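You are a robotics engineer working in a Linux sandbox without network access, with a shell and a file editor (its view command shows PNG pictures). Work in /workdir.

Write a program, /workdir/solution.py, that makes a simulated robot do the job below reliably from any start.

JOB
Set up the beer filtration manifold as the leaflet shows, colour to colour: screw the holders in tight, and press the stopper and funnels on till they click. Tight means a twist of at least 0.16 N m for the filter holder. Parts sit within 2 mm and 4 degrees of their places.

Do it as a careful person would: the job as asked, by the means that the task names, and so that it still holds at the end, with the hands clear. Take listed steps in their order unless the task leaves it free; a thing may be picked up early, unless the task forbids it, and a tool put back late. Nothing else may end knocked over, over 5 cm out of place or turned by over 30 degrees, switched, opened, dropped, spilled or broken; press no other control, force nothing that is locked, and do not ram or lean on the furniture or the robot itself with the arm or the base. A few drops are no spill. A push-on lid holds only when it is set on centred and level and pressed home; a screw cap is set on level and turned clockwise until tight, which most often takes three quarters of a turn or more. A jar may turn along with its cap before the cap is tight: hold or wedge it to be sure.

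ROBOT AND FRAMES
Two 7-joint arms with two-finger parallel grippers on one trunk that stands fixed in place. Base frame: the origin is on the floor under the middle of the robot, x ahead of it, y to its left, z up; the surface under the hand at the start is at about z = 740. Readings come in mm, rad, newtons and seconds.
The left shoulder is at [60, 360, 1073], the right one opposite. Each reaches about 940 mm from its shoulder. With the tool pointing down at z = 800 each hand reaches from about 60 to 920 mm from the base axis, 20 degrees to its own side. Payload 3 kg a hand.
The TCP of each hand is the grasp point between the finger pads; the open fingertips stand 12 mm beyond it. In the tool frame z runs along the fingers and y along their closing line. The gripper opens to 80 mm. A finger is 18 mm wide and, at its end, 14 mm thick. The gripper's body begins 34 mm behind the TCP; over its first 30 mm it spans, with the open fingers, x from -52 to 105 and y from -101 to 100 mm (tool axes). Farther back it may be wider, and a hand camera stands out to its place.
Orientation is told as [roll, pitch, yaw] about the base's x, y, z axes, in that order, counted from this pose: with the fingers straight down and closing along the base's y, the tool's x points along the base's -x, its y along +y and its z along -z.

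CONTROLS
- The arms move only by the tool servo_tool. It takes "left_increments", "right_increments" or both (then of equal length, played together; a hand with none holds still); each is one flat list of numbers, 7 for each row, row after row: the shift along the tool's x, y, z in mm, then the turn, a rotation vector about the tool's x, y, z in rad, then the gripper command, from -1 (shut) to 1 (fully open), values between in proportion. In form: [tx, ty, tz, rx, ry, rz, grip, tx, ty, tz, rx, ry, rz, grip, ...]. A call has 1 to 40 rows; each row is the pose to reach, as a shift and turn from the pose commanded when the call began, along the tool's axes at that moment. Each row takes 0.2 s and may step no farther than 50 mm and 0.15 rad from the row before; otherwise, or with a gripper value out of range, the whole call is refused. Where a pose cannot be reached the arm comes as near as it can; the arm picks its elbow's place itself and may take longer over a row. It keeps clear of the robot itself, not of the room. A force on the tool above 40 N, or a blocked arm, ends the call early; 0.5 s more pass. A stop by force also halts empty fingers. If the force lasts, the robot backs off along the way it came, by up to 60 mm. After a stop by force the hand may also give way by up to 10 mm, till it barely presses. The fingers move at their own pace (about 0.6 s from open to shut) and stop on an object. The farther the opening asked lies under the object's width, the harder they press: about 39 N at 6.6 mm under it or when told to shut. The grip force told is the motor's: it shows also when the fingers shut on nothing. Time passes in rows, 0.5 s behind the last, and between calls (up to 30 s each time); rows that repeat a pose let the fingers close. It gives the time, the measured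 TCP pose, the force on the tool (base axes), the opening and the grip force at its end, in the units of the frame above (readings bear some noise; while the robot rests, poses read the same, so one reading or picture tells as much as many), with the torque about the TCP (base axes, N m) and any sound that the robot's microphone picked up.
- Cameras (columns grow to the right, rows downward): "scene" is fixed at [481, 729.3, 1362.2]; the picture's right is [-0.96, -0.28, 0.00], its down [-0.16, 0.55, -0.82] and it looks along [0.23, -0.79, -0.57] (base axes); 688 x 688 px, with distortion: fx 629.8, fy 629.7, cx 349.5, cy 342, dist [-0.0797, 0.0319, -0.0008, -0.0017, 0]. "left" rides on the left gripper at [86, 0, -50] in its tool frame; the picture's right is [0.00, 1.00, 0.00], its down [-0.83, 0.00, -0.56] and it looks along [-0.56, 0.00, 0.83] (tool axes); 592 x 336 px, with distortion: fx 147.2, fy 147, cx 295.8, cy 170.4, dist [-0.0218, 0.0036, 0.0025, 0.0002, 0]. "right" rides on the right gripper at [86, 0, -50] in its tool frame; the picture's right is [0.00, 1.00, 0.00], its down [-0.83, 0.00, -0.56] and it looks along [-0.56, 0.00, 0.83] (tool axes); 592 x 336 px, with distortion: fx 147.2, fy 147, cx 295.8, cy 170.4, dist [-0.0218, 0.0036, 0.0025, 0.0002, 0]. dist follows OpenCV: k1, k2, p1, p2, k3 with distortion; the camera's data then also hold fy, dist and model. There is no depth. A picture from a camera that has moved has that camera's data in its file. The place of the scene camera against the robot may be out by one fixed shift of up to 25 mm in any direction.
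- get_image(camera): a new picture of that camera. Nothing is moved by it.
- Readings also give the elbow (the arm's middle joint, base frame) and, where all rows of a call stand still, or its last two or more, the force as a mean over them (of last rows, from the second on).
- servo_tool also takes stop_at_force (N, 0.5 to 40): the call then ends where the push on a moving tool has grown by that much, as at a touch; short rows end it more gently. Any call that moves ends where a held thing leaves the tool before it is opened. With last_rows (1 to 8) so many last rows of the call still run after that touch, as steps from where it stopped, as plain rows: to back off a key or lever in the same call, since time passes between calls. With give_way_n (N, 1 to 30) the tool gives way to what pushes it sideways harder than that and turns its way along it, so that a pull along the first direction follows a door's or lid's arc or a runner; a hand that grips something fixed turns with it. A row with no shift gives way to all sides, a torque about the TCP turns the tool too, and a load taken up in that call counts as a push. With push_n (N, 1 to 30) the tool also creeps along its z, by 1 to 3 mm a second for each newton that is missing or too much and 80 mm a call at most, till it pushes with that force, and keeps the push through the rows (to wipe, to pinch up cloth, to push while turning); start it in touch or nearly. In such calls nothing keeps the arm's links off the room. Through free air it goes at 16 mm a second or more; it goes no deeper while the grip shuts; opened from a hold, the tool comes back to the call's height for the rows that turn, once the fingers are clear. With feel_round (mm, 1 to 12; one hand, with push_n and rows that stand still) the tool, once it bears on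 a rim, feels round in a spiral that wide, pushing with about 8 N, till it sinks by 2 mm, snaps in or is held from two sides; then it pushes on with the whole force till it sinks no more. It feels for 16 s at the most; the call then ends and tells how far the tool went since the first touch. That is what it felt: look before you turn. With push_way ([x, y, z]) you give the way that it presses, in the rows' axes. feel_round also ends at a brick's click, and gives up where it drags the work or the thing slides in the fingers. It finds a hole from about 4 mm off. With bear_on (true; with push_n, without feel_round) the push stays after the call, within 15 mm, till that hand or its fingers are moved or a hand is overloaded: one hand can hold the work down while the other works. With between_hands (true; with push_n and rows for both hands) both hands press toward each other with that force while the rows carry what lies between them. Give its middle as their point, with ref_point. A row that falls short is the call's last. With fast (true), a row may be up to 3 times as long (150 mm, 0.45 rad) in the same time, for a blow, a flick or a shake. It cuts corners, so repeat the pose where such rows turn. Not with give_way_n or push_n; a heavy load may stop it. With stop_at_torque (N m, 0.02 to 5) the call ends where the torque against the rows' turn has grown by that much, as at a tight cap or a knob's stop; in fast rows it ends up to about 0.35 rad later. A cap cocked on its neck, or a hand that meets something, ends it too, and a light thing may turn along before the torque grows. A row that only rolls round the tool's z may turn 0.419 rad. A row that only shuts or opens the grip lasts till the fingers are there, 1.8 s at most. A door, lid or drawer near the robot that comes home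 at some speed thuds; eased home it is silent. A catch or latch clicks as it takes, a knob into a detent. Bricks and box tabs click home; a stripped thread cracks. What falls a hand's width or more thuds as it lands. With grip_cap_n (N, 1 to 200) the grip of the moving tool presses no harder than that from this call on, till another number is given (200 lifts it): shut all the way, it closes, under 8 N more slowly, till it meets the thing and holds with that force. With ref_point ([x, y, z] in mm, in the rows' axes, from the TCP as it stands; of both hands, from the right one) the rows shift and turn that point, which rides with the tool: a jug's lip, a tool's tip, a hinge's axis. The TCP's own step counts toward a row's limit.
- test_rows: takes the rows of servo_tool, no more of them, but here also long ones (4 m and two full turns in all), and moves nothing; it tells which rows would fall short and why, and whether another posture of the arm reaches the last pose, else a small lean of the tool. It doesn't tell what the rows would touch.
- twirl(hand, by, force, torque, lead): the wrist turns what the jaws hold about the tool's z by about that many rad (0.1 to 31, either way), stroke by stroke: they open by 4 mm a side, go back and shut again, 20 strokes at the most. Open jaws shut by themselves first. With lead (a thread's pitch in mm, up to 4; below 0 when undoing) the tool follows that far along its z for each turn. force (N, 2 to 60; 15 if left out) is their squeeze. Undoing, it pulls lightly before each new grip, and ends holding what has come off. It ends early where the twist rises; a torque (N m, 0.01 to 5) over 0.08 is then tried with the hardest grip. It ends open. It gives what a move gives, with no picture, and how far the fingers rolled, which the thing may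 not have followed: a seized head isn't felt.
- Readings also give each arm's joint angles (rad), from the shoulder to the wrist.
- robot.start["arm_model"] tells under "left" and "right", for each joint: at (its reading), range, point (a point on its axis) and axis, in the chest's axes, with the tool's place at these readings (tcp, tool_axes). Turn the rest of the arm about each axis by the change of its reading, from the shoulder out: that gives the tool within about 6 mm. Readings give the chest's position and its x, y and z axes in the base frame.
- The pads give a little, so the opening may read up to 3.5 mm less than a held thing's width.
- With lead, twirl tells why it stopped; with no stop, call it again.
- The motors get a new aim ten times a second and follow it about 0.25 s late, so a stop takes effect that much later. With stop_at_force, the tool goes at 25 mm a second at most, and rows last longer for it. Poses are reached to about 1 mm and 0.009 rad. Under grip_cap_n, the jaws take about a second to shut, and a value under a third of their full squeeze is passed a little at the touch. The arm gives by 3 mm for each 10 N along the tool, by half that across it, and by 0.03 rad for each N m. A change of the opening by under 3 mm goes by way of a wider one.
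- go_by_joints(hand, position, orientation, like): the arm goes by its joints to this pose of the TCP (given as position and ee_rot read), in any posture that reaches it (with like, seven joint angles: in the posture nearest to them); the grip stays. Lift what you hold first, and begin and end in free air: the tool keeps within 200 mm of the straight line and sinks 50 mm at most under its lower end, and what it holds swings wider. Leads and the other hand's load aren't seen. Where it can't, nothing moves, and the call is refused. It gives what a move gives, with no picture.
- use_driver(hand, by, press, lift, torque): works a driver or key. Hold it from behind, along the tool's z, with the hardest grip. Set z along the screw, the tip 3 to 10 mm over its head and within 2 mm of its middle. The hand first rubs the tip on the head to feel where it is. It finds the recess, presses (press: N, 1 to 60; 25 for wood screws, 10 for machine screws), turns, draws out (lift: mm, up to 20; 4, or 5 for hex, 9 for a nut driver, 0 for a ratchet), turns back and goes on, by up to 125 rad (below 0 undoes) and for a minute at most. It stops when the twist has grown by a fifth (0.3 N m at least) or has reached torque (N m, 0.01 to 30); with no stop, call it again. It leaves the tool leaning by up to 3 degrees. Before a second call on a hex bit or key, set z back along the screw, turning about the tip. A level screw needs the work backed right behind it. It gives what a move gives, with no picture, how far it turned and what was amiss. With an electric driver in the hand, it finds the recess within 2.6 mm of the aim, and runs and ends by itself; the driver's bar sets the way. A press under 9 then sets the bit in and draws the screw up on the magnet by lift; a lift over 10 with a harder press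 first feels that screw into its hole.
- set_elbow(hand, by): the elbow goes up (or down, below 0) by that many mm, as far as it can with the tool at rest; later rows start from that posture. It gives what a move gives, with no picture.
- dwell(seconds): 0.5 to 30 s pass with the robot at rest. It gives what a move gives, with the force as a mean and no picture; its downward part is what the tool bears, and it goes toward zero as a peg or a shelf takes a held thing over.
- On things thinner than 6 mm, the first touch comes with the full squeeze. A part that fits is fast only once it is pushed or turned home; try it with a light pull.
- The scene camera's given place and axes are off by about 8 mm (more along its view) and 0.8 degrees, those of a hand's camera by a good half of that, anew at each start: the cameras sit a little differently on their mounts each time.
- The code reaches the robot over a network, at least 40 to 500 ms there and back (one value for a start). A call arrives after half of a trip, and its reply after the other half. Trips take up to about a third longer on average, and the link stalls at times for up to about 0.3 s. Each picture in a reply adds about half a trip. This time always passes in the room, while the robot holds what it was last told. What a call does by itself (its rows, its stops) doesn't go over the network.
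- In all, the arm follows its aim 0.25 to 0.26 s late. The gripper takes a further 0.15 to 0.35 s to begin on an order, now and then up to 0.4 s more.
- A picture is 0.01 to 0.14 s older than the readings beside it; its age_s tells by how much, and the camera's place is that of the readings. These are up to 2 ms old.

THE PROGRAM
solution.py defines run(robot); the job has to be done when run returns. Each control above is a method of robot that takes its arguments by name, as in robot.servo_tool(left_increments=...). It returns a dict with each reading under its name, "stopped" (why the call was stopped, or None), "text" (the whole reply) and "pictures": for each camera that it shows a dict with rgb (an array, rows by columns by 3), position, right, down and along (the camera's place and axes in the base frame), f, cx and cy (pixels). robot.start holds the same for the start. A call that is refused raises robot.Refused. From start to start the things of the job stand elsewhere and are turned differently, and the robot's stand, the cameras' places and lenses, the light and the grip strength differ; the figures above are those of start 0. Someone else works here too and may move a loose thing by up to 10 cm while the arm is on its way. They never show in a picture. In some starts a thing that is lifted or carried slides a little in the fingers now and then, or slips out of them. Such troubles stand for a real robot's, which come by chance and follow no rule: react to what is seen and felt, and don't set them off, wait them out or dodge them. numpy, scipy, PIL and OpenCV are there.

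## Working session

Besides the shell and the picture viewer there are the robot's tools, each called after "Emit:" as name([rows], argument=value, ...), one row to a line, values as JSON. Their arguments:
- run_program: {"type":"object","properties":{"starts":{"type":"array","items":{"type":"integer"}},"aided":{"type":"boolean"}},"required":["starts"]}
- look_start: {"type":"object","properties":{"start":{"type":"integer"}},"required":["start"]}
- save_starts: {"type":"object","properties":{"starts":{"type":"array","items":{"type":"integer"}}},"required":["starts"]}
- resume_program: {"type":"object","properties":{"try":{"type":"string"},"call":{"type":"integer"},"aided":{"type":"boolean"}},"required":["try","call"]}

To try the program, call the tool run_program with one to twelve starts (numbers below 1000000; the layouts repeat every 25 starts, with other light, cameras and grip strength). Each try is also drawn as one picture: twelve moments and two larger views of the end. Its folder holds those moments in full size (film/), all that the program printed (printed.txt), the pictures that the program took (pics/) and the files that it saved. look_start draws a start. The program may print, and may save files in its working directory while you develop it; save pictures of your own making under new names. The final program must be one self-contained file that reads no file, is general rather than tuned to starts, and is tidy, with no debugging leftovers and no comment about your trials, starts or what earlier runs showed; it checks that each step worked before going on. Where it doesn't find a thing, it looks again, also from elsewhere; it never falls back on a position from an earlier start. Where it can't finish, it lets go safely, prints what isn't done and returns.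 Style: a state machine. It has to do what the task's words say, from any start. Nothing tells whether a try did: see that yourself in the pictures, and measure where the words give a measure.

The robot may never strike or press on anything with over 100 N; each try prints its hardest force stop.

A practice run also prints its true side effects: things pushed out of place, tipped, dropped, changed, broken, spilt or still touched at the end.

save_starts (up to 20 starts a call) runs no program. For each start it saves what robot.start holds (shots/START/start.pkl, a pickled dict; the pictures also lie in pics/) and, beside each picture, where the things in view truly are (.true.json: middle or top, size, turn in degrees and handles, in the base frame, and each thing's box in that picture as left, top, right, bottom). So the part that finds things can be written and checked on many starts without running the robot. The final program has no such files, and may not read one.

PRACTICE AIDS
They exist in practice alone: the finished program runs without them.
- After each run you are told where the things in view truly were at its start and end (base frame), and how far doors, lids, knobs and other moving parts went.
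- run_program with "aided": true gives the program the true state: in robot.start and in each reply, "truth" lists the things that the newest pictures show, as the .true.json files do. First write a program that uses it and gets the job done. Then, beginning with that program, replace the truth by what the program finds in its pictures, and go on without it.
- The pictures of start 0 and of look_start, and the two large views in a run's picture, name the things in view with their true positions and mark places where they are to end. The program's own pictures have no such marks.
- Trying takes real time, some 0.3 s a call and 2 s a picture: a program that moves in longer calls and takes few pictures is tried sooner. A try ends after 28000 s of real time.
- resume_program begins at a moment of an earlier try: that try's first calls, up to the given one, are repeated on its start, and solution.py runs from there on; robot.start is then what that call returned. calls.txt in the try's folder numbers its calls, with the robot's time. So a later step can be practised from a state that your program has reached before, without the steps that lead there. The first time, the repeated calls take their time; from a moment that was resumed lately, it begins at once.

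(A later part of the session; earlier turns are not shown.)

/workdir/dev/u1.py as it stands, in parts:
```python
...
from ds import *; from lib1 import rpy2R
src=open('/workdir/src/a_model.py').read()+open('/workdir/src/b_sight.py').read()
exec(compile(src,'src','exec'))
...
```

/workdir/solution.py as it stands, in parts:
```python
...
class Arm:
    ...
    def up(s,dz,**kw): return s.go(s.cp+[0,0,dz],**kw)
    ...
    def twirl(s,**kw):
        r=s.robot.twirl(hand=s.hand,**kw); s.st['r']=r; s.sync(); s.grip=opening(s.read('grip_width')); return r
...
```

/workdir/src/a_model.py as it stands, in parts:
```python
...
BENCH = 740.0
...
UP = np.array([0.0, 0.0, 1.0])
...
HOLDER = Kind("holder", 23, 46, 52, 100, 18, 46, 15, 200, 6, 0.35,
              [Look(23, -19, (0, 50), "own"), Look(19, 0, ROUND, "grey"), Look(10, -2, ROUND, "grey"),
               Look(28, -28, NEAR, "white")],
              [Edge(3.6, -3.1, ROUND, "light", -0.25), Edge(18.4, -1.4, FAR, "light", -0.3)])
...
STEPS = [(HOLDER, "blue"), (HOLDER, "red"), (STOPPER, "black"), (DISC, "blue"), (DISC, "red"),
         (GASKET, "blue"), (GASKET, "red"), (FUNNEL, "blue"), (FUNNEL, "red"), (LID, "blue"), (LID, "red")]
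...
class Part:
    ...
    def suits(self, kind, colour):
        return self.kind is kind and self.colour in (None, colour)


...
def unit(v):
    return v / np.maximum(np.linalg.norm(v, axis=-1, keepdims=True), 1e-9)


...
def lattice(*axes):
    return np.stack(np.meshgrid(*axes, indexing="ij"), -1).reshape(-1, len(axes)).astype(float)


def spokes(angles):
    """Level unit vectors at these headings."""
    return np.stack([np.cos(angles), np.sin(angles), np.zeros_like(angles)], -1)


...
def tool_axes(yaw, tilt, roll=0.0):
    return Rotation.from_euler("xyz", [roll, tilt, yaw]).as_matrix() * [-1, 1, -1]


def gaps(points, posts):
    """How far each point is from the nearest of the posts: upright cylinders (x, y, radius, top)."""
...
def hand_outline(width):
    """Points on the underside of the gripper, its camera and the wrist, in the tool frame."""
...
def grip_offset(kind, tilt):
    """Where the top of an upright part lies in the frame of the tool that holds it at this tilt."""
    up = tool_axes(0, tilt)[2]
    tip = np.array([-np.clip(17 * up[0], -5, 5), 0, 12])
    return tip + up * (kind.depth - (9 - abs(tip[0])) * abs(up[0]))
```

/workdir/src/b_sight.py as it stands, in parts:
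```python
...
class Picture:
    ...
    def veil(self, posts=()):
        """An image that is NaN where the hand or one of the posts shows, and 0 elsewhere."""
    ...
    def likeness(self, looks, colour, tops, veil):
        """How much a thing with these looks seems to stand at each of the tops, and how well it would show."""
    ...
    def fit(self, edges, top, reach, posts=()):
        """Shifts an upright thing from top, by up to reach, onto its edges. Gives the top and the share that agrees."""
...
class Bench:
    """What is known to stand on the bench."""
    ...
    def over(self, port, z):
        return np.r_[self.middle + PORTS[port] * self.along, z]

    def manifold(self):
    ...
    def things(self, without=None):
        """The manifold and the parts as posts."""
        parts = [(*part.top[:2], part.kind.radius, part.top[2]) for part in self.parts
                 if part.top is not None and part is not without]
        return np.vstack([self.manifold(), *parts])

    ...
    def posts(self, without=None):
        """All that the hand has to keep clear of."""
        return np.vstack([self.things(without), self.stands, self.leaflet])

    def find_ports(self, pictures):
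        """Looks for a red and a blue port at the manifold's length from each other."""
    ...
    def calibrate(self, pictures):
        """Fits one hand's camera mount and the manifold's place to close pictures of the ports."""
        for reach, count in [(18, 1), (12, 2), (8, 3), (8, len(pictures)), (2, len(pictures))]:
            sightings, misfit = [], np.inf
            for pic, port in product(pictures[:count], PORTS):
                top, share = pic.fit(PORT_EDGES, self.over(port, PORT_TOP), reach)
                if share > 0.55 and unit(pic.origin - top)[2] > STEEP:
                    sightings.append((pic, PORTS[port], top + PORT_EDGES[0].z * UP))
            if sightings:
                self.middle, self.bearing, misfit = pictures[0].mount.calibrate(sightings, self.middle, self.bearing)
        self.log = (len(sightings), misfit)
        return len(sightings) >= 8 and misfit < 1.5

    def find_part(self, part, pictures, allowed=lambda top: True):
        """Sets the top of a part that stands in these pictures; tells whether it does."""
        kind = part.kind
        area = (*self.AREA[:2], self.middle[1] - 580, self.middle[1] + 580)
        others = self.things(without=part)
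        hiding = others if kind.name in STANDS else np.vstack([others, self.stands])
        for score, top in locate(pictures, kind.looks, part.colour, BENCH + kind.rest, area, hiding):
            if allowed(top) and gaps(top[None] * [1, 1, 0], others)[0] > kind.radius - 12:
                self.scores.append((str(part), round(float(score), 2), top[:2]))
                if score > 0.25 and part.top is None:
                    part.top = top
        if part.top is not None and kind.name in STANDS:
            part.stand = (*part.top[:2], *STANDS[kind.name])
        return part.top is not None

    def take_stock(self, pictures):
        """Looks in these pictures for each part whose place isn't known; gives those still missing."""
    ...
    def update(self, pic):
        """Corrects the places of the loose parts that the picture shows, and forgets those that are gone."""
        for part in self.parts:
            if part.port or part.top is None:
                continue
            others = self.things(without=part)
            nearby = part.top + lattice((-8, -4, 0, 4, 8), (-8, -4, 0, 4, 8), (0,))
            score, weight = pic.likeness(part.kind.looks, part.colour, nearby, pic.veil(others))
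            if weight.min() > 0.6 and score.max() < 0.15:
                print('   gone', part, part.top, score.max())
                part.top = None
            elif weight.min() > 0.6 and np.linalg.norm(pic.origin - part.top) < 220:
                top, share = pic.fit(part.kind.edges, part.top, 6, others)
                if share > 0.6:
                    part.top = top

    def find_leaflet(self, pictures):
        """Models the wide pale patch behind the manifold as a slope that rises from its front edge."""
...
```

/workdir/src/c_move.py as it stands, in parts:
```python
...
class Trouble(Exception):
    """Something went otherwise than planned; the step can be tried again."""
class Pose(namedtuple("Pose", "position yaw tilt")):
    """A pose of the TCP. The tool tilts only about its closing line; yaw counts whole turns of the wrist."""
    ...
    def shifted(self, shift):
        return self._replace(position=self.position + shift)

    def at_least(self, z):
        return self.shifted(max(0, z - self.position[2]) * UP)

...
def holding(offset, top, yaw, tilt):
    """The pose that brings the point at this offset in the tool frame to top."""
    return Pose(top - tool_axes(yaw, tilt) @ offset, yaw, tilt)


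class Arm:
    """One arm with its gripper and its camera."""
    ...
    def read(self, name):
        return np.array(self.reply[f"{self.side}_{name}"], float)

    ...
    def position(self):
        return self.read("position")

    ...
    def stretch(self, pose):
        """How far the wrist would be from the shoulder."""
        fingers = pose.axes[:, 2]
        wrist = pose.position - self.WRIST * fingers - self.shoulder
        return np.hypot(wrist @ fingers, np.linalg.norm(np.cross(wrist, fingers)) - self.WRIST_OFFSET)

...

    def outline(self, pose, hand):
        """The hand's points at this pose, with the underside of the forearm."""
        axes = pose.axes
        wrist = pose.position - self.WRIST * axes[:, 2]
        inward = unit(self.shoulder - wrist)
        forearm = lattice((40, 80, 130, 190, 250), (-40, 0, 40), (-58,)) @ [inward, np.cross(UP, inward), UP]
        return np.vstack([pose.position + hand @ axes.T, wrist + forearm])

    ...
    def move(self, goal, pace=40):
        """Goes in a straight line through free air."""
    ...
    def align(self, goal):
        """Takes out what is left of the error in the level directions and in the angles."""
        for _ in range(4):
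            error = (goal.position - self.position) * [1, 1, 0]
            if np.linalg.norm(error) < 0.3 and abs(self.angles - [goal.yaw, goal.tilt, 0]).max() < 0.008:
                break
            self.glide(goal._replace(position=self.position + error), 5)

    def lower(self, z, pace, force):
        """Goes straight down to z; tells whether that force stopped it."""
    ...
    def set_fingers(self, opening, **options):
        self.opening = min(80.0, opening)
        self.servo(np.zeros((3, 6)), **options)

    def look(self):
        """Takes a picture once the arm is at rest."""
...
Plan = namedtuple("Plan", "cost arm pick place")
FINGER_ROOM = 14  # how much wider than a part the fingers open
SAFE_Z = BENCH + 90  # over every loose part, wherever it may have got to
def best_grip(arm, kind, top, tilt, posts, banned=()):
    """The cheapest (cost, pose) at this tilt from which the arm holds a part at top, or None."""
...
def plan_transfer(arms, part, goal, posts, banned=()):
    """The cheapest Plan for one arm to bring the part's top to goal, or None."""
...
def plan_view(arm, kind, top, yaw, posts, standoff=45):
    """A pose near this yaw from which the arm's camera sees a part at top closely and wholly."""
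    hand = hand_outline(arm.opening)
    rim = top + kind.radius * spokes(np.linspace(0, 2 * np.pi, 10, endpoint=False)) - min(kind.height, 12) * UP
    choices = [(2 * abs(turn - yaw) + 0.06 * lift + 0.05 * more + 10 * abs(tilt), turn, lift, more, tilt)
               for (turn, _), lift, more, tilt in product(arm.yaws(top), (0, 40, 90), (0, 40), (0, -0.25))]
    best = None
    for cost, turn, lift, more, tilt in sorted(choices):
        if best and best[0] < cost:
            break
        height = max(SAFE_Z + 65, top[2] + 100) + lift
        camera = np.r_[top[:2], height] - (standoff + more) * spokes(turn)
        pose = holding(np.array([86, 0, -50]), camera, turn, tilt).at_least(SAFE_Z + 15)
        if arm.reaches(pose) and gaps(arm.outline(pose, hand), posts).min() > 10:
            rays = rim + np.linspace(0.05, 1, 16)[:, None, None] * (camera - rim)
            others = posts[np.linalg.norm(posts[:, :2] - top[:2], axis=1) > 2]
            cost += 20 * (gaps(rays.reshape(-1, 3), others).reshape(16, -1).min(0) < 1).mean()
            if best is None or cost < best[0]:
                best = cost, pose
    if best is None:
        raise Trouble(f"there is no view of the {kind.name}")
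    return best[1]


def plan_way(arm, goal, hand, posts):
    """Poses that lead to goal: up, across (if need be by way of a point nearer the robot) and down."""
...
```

```bash
cd /workdir && python - <<'EOF'
import re
p='src/b_sight.py'; s=open(p).read()
s=s.replace("        self.log = (len(sightings), misfit)\n","")
s=s.replace("""            if allowed(top) and gaps(top[None] * [1, 1, 0], others)[0] > kind.radius - 12:
                self.scores.append((str(part), round(float(score), 2), top[:2]))
                if score > 0.25 and part.top is None:
                    part.top = top
""","""            if score > 0.25 and allowed(top) and gaps(top[None] * [1, 1, 0], others)[0] > kind.radius - 12:
                part.top = top
                break
""")
s=s.replace("                print('   gone', part, part.top, score.max())\n","")
open(p,'w').write(s)
p='src/c_move.py'; s=open(p).read()
s=s.replace('''    def outline(self, pose, hand):''','''    def within_reach(self, pose):
        """The pose, drawn in toward the shoulder as far as it has to be."""
        while self.stretch(pose) > self.SPAN:
            pose = pose.shifted(10 * unit((self.shoulder - pose.position) * [1, 1, 0]))
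        return pose

    def outline(self, pose, hand):''')
s=s.replace('''        pose = holding(np.array([86, 0, -50]), camera, turn, tilt)''','''        pose = holding(CAMERA, camera, turn, tilt)''')
s=s.replace('''FINGER_ROOM = 14''','''CAMERA = np.array([86.0, 0, -50])  # in the tool frame
FINGER_ROOM = 14''')
open(p,'w').write(s)
EOF
cat > src/d_job.py <<'EOF'
# ---------------------------------------------------------------------------- the job

class Stuck(Exception):
    """The job can't be taken any further."""


class Job:
    """The state machine. Each state is a method that does its part and gives the next state."""

    MOST_TROUBLES = 8  # for one step

    def __init__(self, robot):
        self.robot = robot
        self.arms = [Arm(robot, "left"), Arm(robot, "right")]
        self.bench = Bench()
        self.steps = list(STEPS)
        self.pictures = []
        self.arm = self.part = self.goal = self.port = self.plan = None
        self.grip = None  # the held part's top in the tool frame
        self.banned = []
        self.troubles = 0

    def run(self):
        state = self.survey
        while state:
            try:
                state = state()
            except (Trouble, self.robot.Refused) as trouble:
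                print(f"{state.__name__}: {trouble}")
                self.troubles += 1
                state = self.recover if self.troubles <= self.MOST_TROUBLES else self.give_up
            except Stuck as reason:
                print(reason)
                state = self.give_up

    # ---- helpers

    def hand(self):
        """The outline of the working hand with what it holds, in the tool frame."""
        if self.grip is None:
            return hand_outline(self.arm.opening)
        kind = self.part.kind
        foot = kind.radius * spokes(np.linspace(0, 2 * np.pi, 12, endpoint=False)) - kind.height * UP
        return np.vstack([hand_outline(kind.width), self.grip + foot @ self.plan.pick.axes])

    def use(self, arm):
        """Makes this arm the working one, once the other is out of its way."""
        if self.arm not in (None, arm):
            self.travel(self.arm.park)
        self.arm = arm

    def travel(self, goal):
        """Takes the working hand to goal over the things on the bench, feeling its way down among them."""
        arm = self.arm
        *way, _ = plan_way(arm, goal, self.hand(), self.bench.posts())
        for pose in way:
            arm.move(pose, 15 if arm.position[2] < SAFE_Z else 40)
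        arm.move(goal.at_least(min(way[-1].position[2], SAFE_Z + 15)))
        if arm.lower(goal.position[2], 5, 6):
            raise Trouble("the hand met something on its way down")

    def look_from(self, pose):
        self.travel(self.arm.within_reach(pose))
        return self.arm.look()

    def overview(self, spot, yaw, height):
        """A picture with the camera this high over the bench and a little short of the spot."""
        return self.look_from(holding(CAMERA, np.r_[spot, BENCH + height] - 40 * spokes(yaw), yaw, 0.0))

    def measure(self, pic, reach):
        """Sets the top of the part in hand from a close picture; tells whether it shows there."""
        part = self.part
        others = self.bench.things(without=part)
        top, share = pic.fit(part.kind.edges, part.top, reach, others)
        score, weight = pic.likeness(part.kind.looks, part.colour, top[None], pic.veil(others))
        self.seen = share, score[0], weight[0]
        if share < 0.38:
            return False
        part.top = top
        return True

    # ---- getting to know the bench

    def survey(self):
        """Looks over the bench from the robot's side until it has found the manifold."""
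        for arm in self.arms:
            arm.move(arm.park)
            self.pictures.append(arm.look())
        for x, y in [(430, 130), (560, 200), (400, 20), (620, 60)]:
            for arm in self.arms:
                arm.move(arm.park._replace(position=np.array([x, y * arm.sign, 1000.0])))
                self.pictures.append(arm.look())
                arm.move(arm.park)
            if self.bench.find_ports(self.pictures):
                self.bench.find_leaflet(self.pictures)
                return self.calibrate
        raise Stuck("the manifold wasn't found")

    def calibrate(self):
        """Shows each hand's camera the ports from several sides, which tells its mount and their places."""
        views = [(0, 0, 250), (40, 1.4, 200), (45, 0.3, 185), (-45, -0.2, 185), (-20, -1.4, 200), (0, -2.6, 210)]
        for arm in self.arms:
            self.use(arm)
            self.pictures.append(self.overview(self.bench.middle + [-20, 330 * arm.sign], 0.0, 260))
            close = [self.overview(self.bench.middle + [0, y * arm.sign], yaw * arm.sign, height) for y, yaw, height in views]
            self.pictures += close
            if not self.bench.calibrate(close):
                raise Trouble(f"the {arm.side} camera's pictures of the ports don't agree")
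        self.bench.take_stock(self.pictures)
        self.bench.find_leaflet(self.pictures)
        self.pictures = []
        return self.choose

    def search(self):
        """Looks afresh for the parts whose place isn't known, from nearest to where the hand is to all over."""
        here = self.arm.position[:2]
        spots = sorted(lattice((380, 560, 740), (-420, -210, 0, 210, 420)), key=lambda spot: np.linalg.norm(spot - here))
        fresh = []
        for spot, yaw in [(here, -0.7), (here, 0.7)] + [(spot, 0.0) for spot in spots]:
            if self.arm.sign * spot[1] < -200:
                self.use(self.arms[int(spot[1] < 0)])
            self.arm.set_fingers(80)
            fresh.append(self.overview(spot, yaw, 220))
            if len(fresh) > 1 and not self.bench.take_stock(fresh):
                return self.choose
        raise Stuck("not found: " + ", ".join(str(part) for part in self.bench.take_stock(fresh)))

    # ---- one part's way to its place

    def choose(self):
        """Picks the part for the next step and a way to bring it."""
        if not self.steps:
            return self.finish
        if any(part.top is None for part in self.bench.parts):
            return self.search
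        kind, self.port = self.steps[0]
        self.goal = self.bench.over(self.port, BENCH + kind.home)
        plans = [(plan_transfer(self.arms, part, self.goal, self.bench.posts(without=part), self.banned), part)
                 for part in self.bench.parts if not part.port and part.suits(kind, self.port)]
        plans = [pair for pair in plans if pair[0]]
        if not plans:
            raise Stuck(f"there is no way to bring the {kind.name} to the {self.port} port")
        self.plan, self.part = min(plans, key=lambda pair: pair[0].cost)
        return self.aim

    def aim(self):
        """Has a close look at the part and settles the grip."""
        part = self.part
        self.use(self.plan.arm)
        self.arm.set_fingers(80)
        pic = self.look_from(plan_view(self.arm, part.kind, part.top, self.plan.pick.yaw, self.bench.posts()))
        if not self.measure(pic, 14):
            part.top = None
            raise Trouble(f"the {part} isn't where it was")
        self.bench.update(pic)
        if any(other.top is None for other in self.bench.parts):
            return self.search
        self.plan = plan_transfer([self.arm], part, self.goal, self.bench.posts(without=part), self.banned)
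        return self.pick if self.plan else self.choose

    def pick(self):
        """Checks the part's place once more from right over it and takes hold of it."""
        arm, part, kind = self.arm, self.part, self.part.kind
        _, yaw, tilt = self.plan.pick
        offset, before = grip_offset(kind, tilt), part.top
        arm.set_fingers(kind.width + FINGER_ROOM)
        try:
            self.travel(self.plan.pick.shifted((kind.depth + 18) * UP))
            if not self.measure(arm.look(), 4) or np.linalg.norm(part.top - before) > 3:
                raise Trouble(f"the {part} has moved")
            pose = holding(offset, part.top, yaw, tilt)
            arm.align(pose)
            if arm.lower(pose.position[2], 2, 5):
                raise Trouble(f"the fingers met something round the {part}")
        except Trouble:
            self.banned.append((arm.side, yaw))
            raise
        arm.align(pose)
        arm.set_fingers(0, grip_cap_n=kind.squeeze)
        if not self.holds():
            raise Trouble(f"the fingers missed the {part}")
        self.grip = (part.top - arm.position) @ tool_axes(*arm.angles) * [1, 0, 1]
        part.top = None
        return self.carry

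    def holds(self):
        return -4 < self.arm.width - self.part.kind.width < 2

    def carry(self):
        """Brings the part to just over its place."""
        arm, kind = self.arm, self.part.kind
        _, yaw, tilt = self.plan.place
        self.travel(holding(self.grip, self.goal + (kind.entry + 12) * UP, yaw, tilt))
        arm.look()
        if not self.holds():
            raise Trouble(f"the {self.part} has slipped out")
        return self.insert

    def insert(self):
        """Sets the part into its place and presses it home."""
        arm, part, kind = self.arm, self.part, self.part.kind
        _, yaw, tilt = self.plan.place
        home = holding(self.grip, self.goal, yaw, tilt)
        arm.align(home)
        arm.lower(home.position[2] + kind.entry + 3, 3, 4)
        arm.align(home)
        arm.lower(home.position[2] - 2 - 0.3 * kind.press, 0.7, kind.press)
        part.top, part.port = self.goal, self.port
        if kind is HOLDER:
            return self.screw
        return self.release

    def screw(self):
        """Turns the holder clockwise until it is tight."""
        kind, arm = HOLDER, self.arm
        if self.plan.place.tilt:
            self.let_go()
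            grips = [(best_grip(arm, kind, self.goal, 0.0, self.bench.posts(without=self.part)), arm) for arm in self.arms]
            (_, pose), arm = min((pair for pair in grips if pair[0]), key=lambda pair: pair[0][0])
            self.use(arm)
            arm.set_fingers(kind.width + FINGER_ROOM)
            self.travel(pose.shifted(40 * UP))
            arm.align(pose)
            arm.lower(pose.position[2] + 5, 2, 5)
        self.grip = None
        low = holding(grip_offset(kind, 0), self.goal, 0, 0).position
        for _ in range(4):
            arm.reply = self.robot.twirl(hand=arm.side, by=10, force=20, torque=0.22, lead=3)
            arm.opening = arm.width
            if "torque" in (arm.reply["stopped"] or ""):
                return self.release
            arm.align(Pose(low, arm.pose.yaw, 0.0))
            arm.lower(low[2] + 2, 2, 5)
        raise Trouble(f"the {self.part} doesn't get tight")

    def let_go(self):
        self.arm.set_fingers(self.part.kind.width + FINGER_ROOM)
        self.grip = None
        self.arm.move(self.arm.pose.shifted((self.part.kind.depth + 15) * UP), 8)

    def release(self):
        self.let_go()
        return self.check

    def check(self):
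        """Looks whether the part sits in its place."""
        arm, part = self.arm, self.part
        arm.set_fingers(80)
        pic = self.look_from(plan_view(arm, part.kind, self.goal, arm.pose.yaw, self.bench.posts()))
        self.measure(pic, 4)
        part.top = self.goal
        self.steps.pop(0)
        self.banned, self.troubles = [], 0
        return self.choose

    # ---- troubles and the end

    def recover(self):
        """Gets the hand clear, to try the step again."""
        if self.arm is None:
            return self.survey
        if self.grip is not None and self.holds():
            self.arm.move(self.arm.pose.shifted(20 * UP), 8)
            return self.carry
        self.grip = None
        self.arm.look()
        self.arm.set_fingers(max(self.arm.opening, self.arm.width + FINGER_ROOM))
        self.arm.move(self.arm.pose.at_least(SAFE_Z + 15), 10)
        return self.calibrate if self.pictures else self.choose

    def give_up(self):
        print("Not done: " + ", ".join(f"{kind.name} at the {port} port" for kind, port in self.steps))
        return None

    def finish(self):
        self.travel(self.arm.park)
        print("The manifold is set up.")
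        return None


def run(robot):
    Job(robot).run()
EOF
cat > dev/tail.py <<'EOF'


# ======== development tail (not part of the final program) ========
import pickle, time, traceback
np.set_printoptions(precision=1, suppress=True, linewidth=200)
_NM = {'filter holder': 'holder', 'filter funnel': 'funnel', 'funnel lid': 'lid', 'rubber stopper': 'stopper', 'sintered disc': 'disc', 'gasket ring': 'gasket'}
_G = {'truth': [], 'job': None, 'state': '', 'data': [], 'n': 0, 'log': None, 't': 0}
def _log(*a):
    print(*a, file=_G['log'], flush=True)
class _Proxy:
    def __init__(self, robot):
        self._r = robot; self.start = robot.start; self.Refused = robot.Refused
    def __getattr__(self, name):
        f = getattr(self._r, name)
        def g(**k):
            r = f(**k); _G['n'] += 1
            if 'truth' in r: _G['truth'] = r['truth']
            _G['t'] = r.get('time_s', _G['t'])
            side = k.get('hand') or ('left' if 'left_increments' in k else 'right' if 'right_increments' in k else None)
            if side:
                opts = {a: b for a, b in k.items() if 'increments' not in a and a != 'hand'}
                heard = [l for l in r['text'].split('\n') if 'heard' in l or 'rolled' in l or 'reach' in l or 'felt' in l]
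                rows = k.get(side + '_increments', [0] * 7)
                _log(f"      #{_G['n']} t{_G['t']:.0f} {name[:5]} {side[0]} n{len(rows)//7} {opts or ''} p{np.array(r[side+'_position'])} r{np.round(r[side+'_ee_rot'],3).tolist()} F{np.array(r[side+'_force'])} w{r[side+'_grip_width']:.1f} {(r['stopped'] or '')[:150]} {heard or ''}")
            return r
        return g
def _true(kind, near):
    c = [t for t in _G['truth'] if _NM.get(t['name']) == kind.name]
    if not c: return None
    t = min(c, key=lambda t: np.linalg.norm(np.array(t['centre'])[:2] - near[:2]))
    return t
def _desc(t, ref):
    if t is None: return 'no truth'
    return f"true-d {np.array(t['centre'])[:2] - ref[:2]} top-d {t['foot_top_z'][1] - ref[2]:.1f} tilt {t.get('tilt')}"
_look0 = Arm.look
def _look(self):
    pic = _look0(self); job = _G['job']
    _G['data'].append(dict(state=_G['state'], side=self.side, shot=pic.shot, tcp=pic.tcp, tool=pic.tool, width=pic.width, truth=_G['truth'], n=_G['n'],
                           shift=self.mount.shift, turn=self.mount.turn, kind=job.part and job.part.kind.name, colour=job.part and job.part.colour, grip=job.grip, goal=job.goal,
                           middle=job.bench.middle, bearing=job.bench.bearing, tops=[(p.kind.name, p.colour, p.top, p.port) for p in job.bench.parts]))
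    _log(f"      #{_G['n']} picture {len(_G['data'])-1}")
    if job.grip is not None:
        top = pic.tcp + pic.tool @ job.grip; t = _true(job.part.kind, top)
        if t:
            d = (np.r_[t['centre'][:2], t['foot_top_z'][1]] - top) @ pic.tool
            _log(f"   held {job.part}: slid(tool) {d} tilt {t.get('tilt')}")
    return pic
Arm.look = _look
_measure0 = Job.measure
def _measure(self, pic, reach, *a, **k):
    before = self.part.top
    ok = _measure0(self, pic, reach, *a, **k)
    _log(f"   measure {self.part} {ok} moved {self.part.top - before} seen {np.round(getattr(self,'seen',0), 2).tolist()} {_desc(_true(self.part.kind, self.part.top), self.part.top)}")
    return ok
Job.measure = _measure
def _wrap(name):
    f = getattr(Job, name)
    def g(self):
        _G['state'] = name; t0 = time.process_time()
        _log(f"[{name}] t{_G['t']:.0f} #{_G['n']} {self.part or ''} {self.port or ''} {self.arm.side if self.arm else ''}")
        try:
            nxt = f(self)
        except Exception as e:
            _log(f"   !! {type(e).__name__} {e}"); raise
        if name in ('choose', 'aim') and self.plan: _log(f"   plan {self.part} {self.plan.arm.side} c{self.plan.cost:.1f} pick {self.plan.pick.position} y{self.plan.pick.yaw:.2f} t{self.plan.pick.tilt} place y{self.plan.place.yaw:.2f}")
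        if name in ('calibrate', 'search'): _log('   middle', np.round(self.bench.middle, 2).tolist(), round(float(self.bench.bearing - np.pi / 2) * 95, 2), [(str(p), p.top) for p in self.bench.parts if not p.port])
        if time.process_time() - t0 > 2: _log(f"   cpu {time.process_time() - t0:.1f}")
        return nxt
    g.__name__ = name
    setattr(Job, name, g)
for _n in STATES_FOR_LOG:
    if hasattr(Job, _n): _wrap(_n)
def run(robot):
    _G['log'] = open('log.txt', 'w')
    job = _G['job'] = Job(_Proxy(robot))
    try:
        job.run()
    except Exception:
        traceback.print_exc(); _log(traceback.format_exc())
    finally:
        pickle.dump(_G['data'], open('data.pkl', 'wb'))
EOF
cat > dev/build.sh <<'EOF'
#!/bin/bash
# usage: build.sh [final] [extra patch file]
cd /workdir
{ cat src/a_model.py; echo; cat src/b_sight.py; echo; echo; cat src/c_move.py; echo; echo; cat src/d_job.py; } > solution.py
if [ "$1" != final ]; then
  echo "STATES_FOR_LOG='survey calibrate search choose aim pick carry inspect insert screw release check recover give_up finish set_down rescue reseat'.split()" >> solution.py
  cat dev/tail.py >> solution.py
  [ -n "$2" ] && cat "$2" >> solution.py
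fi
python -c "import ast;ast.parse(open('solution.py').read())" && wc -l solution.py
EOF
chmod +x dev/build.sh; dev/build.sh dev; cat shots/0/pics/000_left.true.json | head -c 900
```

```text
1063 solution.py
{"time_s": 0.0, "things": [{"name": "sintered disc", "centre": [748.0, -336.0, 757.0], "size": [35.0, 35.0, 8.0], "yaw": -89.0, "tilt": 0, "foot_top_z": [753.0, 760.0], "box": [152, 190, 164, 200]}, {"name": "gasket ring", "centre": [678.0, -338.0, 755.0], "size": [45.0, 45.0, 5.0], "yaw": -89.0, "tilt": 0, "foot_top_z": [753.0, 758.0], "box": [137, 172, 154, 184]}, {"name": "funnel lid", "centre": [615.0, -72.0, 752.0], "size": [56.0, 56.0, 25.0], "yaw": -107.0, "tilt": 0, "foot_top_z": [740.0, 765.0], "box": [215, 149, 236, 167]}, {"name": "sintered disc", "centre": [749.0, -420.0, 757.0], "size": [35.0, 35.0, 8.0], "yaw": -89.0, "tilt": 0, "foot_top_z": [753.0, 760.0], "box": [127, 191, 141, 200]}, {"name": "gasket ring", "centre": [679.0, -422.0, 755.0], "size": [45.0, 45.0, 5.0], "yaw": -89.0, "tilt": 0, "foot_top_z": [753.0, 758.0], "box": [111, 173, 129, 184]}, {"name": "funnel li
```

Emit:
run_program(starts=[0], aided=true)

```text
start 0: the program ran to its end; ended at 957 s after 532 calls; force stops 0; side effects: none; picture: runs/012_start0/film.png
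truly, at the start (base frame, mm): sintered disc middle [748.0, -336.0, 757.0], turned -89.0 degrees; gasket ring middle [678.0, -338.0, 755.0], turned -89.0 degrees; funnel lid middle [615.0, -72.0, 752.0], turned -107.0 degrees; sintered disc middle [749.0, -420.0, 757.0], turned -89.0 degrees; gasket ring middle [679.0, -422.0, 755.0], turned -89.0 degrees; funnel lid middle [519.0, -6.0, 752.0], turned 151.0 degrees; filter holder middle [717.0, 335.0, 769.0], turned -95.0 degrees; filter funnel middle [865.0, 295.0, 779.0], turned -142.0 degrees; filter holder middle [709.0, 245.0, 769.0], turned -95.0 degrees; filter funnel middle [599.0, 115.0, 779.0], turned 15.0 degrees; rubber stopper middle [513.0, -175.0, 755.0], turned 64.0 degrees; drying board middle [713.0, -379.0, 746.0], turned -89.0 degrees; socket block middle [713.0, 290.0, 752.0], turned -95.0 degrees
truly, at the end (base frame, mm): funnel lid middle [710.0, -156.0, 917.0], turned -108.0 degrees; funnel lid middle [709.0, 35.0, 917.0], turned 154.0 degrees; filter holder middle [710.0, 35.0, 817.0], turned 36.0 degrees; filter funnel middle [710.0, 35.0, 872.0], turned -154.0 degrees; filter holder middle [710.0, -155.0, 817.0], turned -119.0 degrees; filter funnel middle [710.0, -155.0, 872.0], turned 0.0 degrees; rubber stopper middle [710.0, -60.0, 813.0], turned 67.0 degrees; drying board middle [713.0, -379.0, 746.0], turned -89.0 degrees; socket block middle [713.0, 290.0, 752.0], turned -95.0 degrees; hose plug middle [506.0, -758.0, 748.0], turned 0.0 degrees
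The manifold is set up.
```

```bash
cd /workdir && grep -v '^      #' runs/012_start0/log.txt | cut -c1-260 | grep -v -E '^\[(choose|release|insert|pick|carry)'
```

```text
[survey] t0 #0   
[calibrate] t26 #17   
   middle [709.91, -60.0] 0.39 [('blue holder', array([716., 340., 792.])), ('red holder', array([708., 248., 792.])), ('stopper', array([ 516., -172.,  770.])), ('disc', array([ 748. , -332. ,  760.5])), ('disc', array([ 748. , -416. ,  760.5])), ('gasket', a
   cpu 19.4
   plan blue holder left c0.5 pick [716. 340. 789.] y-0.03 t0 place y-0.30
[aim] t105 #69 blue holder blue right
   measure blue holder True moved [ 1.3 -5.1  0. ] seen [0.8, 0.22, 1.0] true-d [-0.3  0.1] top-d 0.0 tilt 0
   plan blue holder left c0.5 pick [717.3 334.9 789. ] y-0.04 t0 place y-0.30
   measure blue holder True moved [1.1 0.2 0. ] seen [0.85, 1.0, 1.0] true-d [-1.5 -0.1] top-d 0.0 tilt 0
   held blue holder: slid(tool) [ 1.6  0.  -0.1] tilt 0
[screw] t170 #98 blue holder blue left
[check] t249 #105 blue holder blue left
   measure blue holder False moved [0. 0. 0.] seen [0.37, 1.0, 0.0] true-d [0.5 0. ] top-d 0.0 tilt 0
   plan red holder left c13.2 pick [711.  244.7 790.5] y-0.02 t-0.2 place y-0.51
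[aim] t254 #109 red holder red left
   measure red holder True moved [-0.1  0.7  0. ] seen [0.79, 0.45, 1.0] true-d [-1.  -0.4] top-d 0.0 tilt 0
   plan red holder left c13.2 pick [710.9 245.4 790.5] y-0.01 t-0.2 place y-0.51
   measure red holder True moved [0.9 0.2 0. ] seen [0.76, 1.0, 1.0] true-d [-1.9 -0.6] top-d 0.0 tilt 0
   held red holder: slid(tool) [ 1.7  0.2 -0.4] tilt 0
[screw] t307 #144 red holder red left
[check] t406 #162 red holder red right
   measure red holder False moved [0. 0. 0.] seen [0.13, 0.01, 0.02] true-d [-0.3 -0. ] top-d 0.0 tilt 0
   plan stopper right c2.2 pick [ 516. -172.  770.] y0.23 t0 place y0.27
[aim] t412 #167 stopper black right
   measure stopper True moved [-4.4 -2.8  0. ] seen [0.7, 0.54, 1.0] true-d [ 1.4 -0.2] top-d 0.0 tilt 0
   plan stopper right c2.1 pick [ 511.5 -174.8  770. ] y0.23 t0 place y0.27
   measure stopper True moved [1.6 0.4 0. ] seen [0.91, 1.0, 1.0] true-d [-0.1 -0.6] top-d 0.0 tilt 0
   held stopper: slid(tool) [0.6 0.3 0.2] tilt 0
[check] t468 #204 stopper black right
   measure stopper True moved [0.4 0.1 0. ] seen [0.59, 1.0, 0.0] true-d [-0.3 -0.1] top-d 0.0 tilt 0
   plan disc right c0.8 pick [ 748.  -332.   768.3] y0.04 t0 place y0.23
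[aim] t473 #208 disc blue right
   measure disc True moved [-0.3 -4.4  0. ] seen [0.48, 0.53, 1.0] true-d [0.3 0.4] top-d -0.5 tilt 0
   plan disc right c0.8 pick [ 747.7 -336.4  768.3] y0.03 t0 place y0.23
   measure disc True moved [0.5 0.2 0. ] seen [0.55, 0.72, 1.0] true-d [-0.2  0.1] top-d -0.5 tilt 0
   held disc: slid(tool) [0.4 0.3 0.1] tilt 1
[check] t519 #240 disc blue right
   measure disc False moved [0. 0. 0.] seen [0.0, 1.0, 0.0] true-d [0.5 0. ] top-d 0.4 tilt 0
   plan disc right c0.7 pick [ 748.  -416.   768.3] y-0.08 t0 place y0.15
[aim] t525 #245 disc red right
   measure disc True moved [ 1.5 -4.1  0. ] seen [0.49, 0.67, 1.0] true-d [-0.5  0.1] top-d -0.5 tilt 0
   plan disc right c0.8 pick [ 749.5 -420.1  768.3] y-0.09 t0 place y0.15
   measure disc True moved [ 0.7 -0.2  0. ] seen [0.49, 0.61, 1.0] true-d [-1.2  0.4] top-d -0.5 tilt 0
   held disc: slid(tool) [1.  0.4 0.4] tilt 0
[check] t579 #284 disc red right
   measure disc False moved [0. 0. 0.] seen [0.0, 1.0, 0.0] true-d [-0.3 -0. ] top-d 0.4 tilt 0
   plan gasket right c5.9 pick [ 680.  -336.   766.3] y0.04 t0 place y0.23
[aim] t583 #288 gasket blue right
   measure gasket True moved [-2.  -1.6  0. ] seen [0.95, 1.0, 1.0] true-d [ 0.  -0.4] top-d 0.0 tilt 0
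   plan gasket right c5.9 pick [ 678.  -337.6  766.3] y0.04 t0 place y0.23
   measure gasket True moved [ 0.  -0.1  0. ] seen [0.73, 1.0, 1.0] true-d [-0.  -0.2] top-d 0.0 tilt 0
   held gasket: slid(tool) [ 0.7 -0.1 -1.4] tilt 2
[check] t630 #320 gasket blue right
   measure gasket False moved [0. 0. 0.] seen [0.0, 1.0, 0.0] true-d [0.5 1. ] top-d 0.0 tilt 0
   plan gasket right c5.9 pick [ 680.1 -421.9  766.3] y-0.10 t0 place y0.15
[aim] t637 #325 gasket red right
   measure gasket True moved [-0.6  0.1  0. ] seen [0.93, 1.0, 1.0] true-d [-0.5 -0.2] top-d 0.0 tilt 0
   plan gasket right c5.9 pick [ 679.5 -421.8  766.3] y-0.10 t0 place y0.15
   measure gasket True moved [ 0.3 -0.1  0. ] seen [0.7, 1.0, 1.0] true-d [-0.9 -0.1] top-d 0.0 tilt 0
   held gasket: slid(tool) [ 1.   0.3 -1.2] tilt 1
[check] t690 #362 gasket red right
   measure gasket False moved [0. 0. 0.] seen [0.07, 1.0, 0.0] true-d [-0.3 -0. ] top-d 0.0 tilt 0
   plan blue funnel left c8.7 pick [864.5 296.  813.8] y-0.08 t-0.1 place y-0.30
[aim] t695 #366 blue funnel blue right
   measure blue funnel True moved [ 0.2 -1.7  0. ] seen [0.73, 0.49, 1.0] true-d [0.8 0.7] top-d 0.0 tilt 0
   plan blue funnel left c8.8 pick [864.6 294.2 813.8] y-0.08 t-0.1 place y-0.30
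   measure blue funnel True moved [1.5 0.7 0. ] seen [0.64, 1.0, 1.0] true-d [-0.7  0. ] top-d 0.0 tilt 0
   held blue funnel: slid(tool) [ 0.5 -0.  -0.4] tilt 0
[check] t756 #402 blue funnel blue left
   measure blue funnel True moved [ 0.7 -0.4  0. ] seen [0.64, 1.0, 0.0] true-d [-0.2  0.4] top-d 0.0 tilt 0
   plan red funnel right c4.9 pick [596. 116. 813.] y0.41 t0 place y0.15
[aim] t761 #407 red funnel red left
   measure red funnel True moved [ 3.2 -1.   0. ] seen [0.71, 0.42, 0.0] true-d [-0.2 -0. ] top-d 0.0 tilt 0
   plan red funnel right c4.9 pick [599.2 115.  813. ] y0.40 t0 place y0.15
   measure red funnel True moved [0.1 0.5 0. ] seen [0.71, 0.97, 1.0] true-d [-0.2 -0.6] top-d 0.0 tilt 0
   held red funnel: slid(tool) [ 1.   0.3 -0.5] tilt 0
[check] t822 #442 red funnel red right
   measure red funnel True moved [-0.5 -0.1  0. ] seen [0.56, 1.0, 0.0] true-d [0.2 0.1] top-d 0.0 tilt 0
   plan lid left c3.9 pick [520.  -8. 766.] y-0.35 t0 place y-0.30
[aim] t827 #446 lid blue right
   measure lid True moved [-0.8  2.1  0. ] seen [0.94, 1.0, 1.0] true-d [-0.2 -0.1] top-d 0.0 tilt 0
   plan lid left c3.9 pick [519.2  -5.9 766. ] y-0.35 t0 place y-0.30
   measure lid True moved [ 0.5 -0.2  0. ] seen [0.82, 1.0, 1.0] true-d [-0.7  0.1] top-d 0.0 tilt 0
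   held lid: slid(tool) [ 0.9  0.  -0.4] tilt 0
[check] t883 #482 lid blue left
   measure lid False moved [0. 0. 0.] seen [0.0, 0.74, 0.0] true-d [-0.5  0. ] top-d 0.0 tilt 0
   plan lid right c3.1 pick [615.7 -71.9 766. ] y0.16 t0 place y0.15
[aim] t889 #487 lid red left
   measure lid True moved [-0.8  0.   0. ] seen [0.95, 1.0, 1.0] true-d [ 0.1 -0.1] top-d 0.0 tilt 0
   plan lid right c3.1 pick [614.9 -71.9 766. ] y0.16 t0 place y0.15
   measure lid True moved [ 0.  -0.1  0. ] seen [0.85, 1.0, 1.0] true-d [ 0.1 -0.1] top-d 0.0 tilt 0
   held lid: slid(tool) [-0.4 -0.1 -0.3] tilt 0
[check] t945 #524 lid red right
   measure lid False moved [0. 0. 0.] seen [0.0, 0.59, 0.0] true-d [-0.3 -1. ] top-d 0.0 tilt 0
   plan lid right c3.1 pick [614.9 -71.9 766. ] y0.16 t0 place y0.15
[finish] t951 #529 lid red right
```

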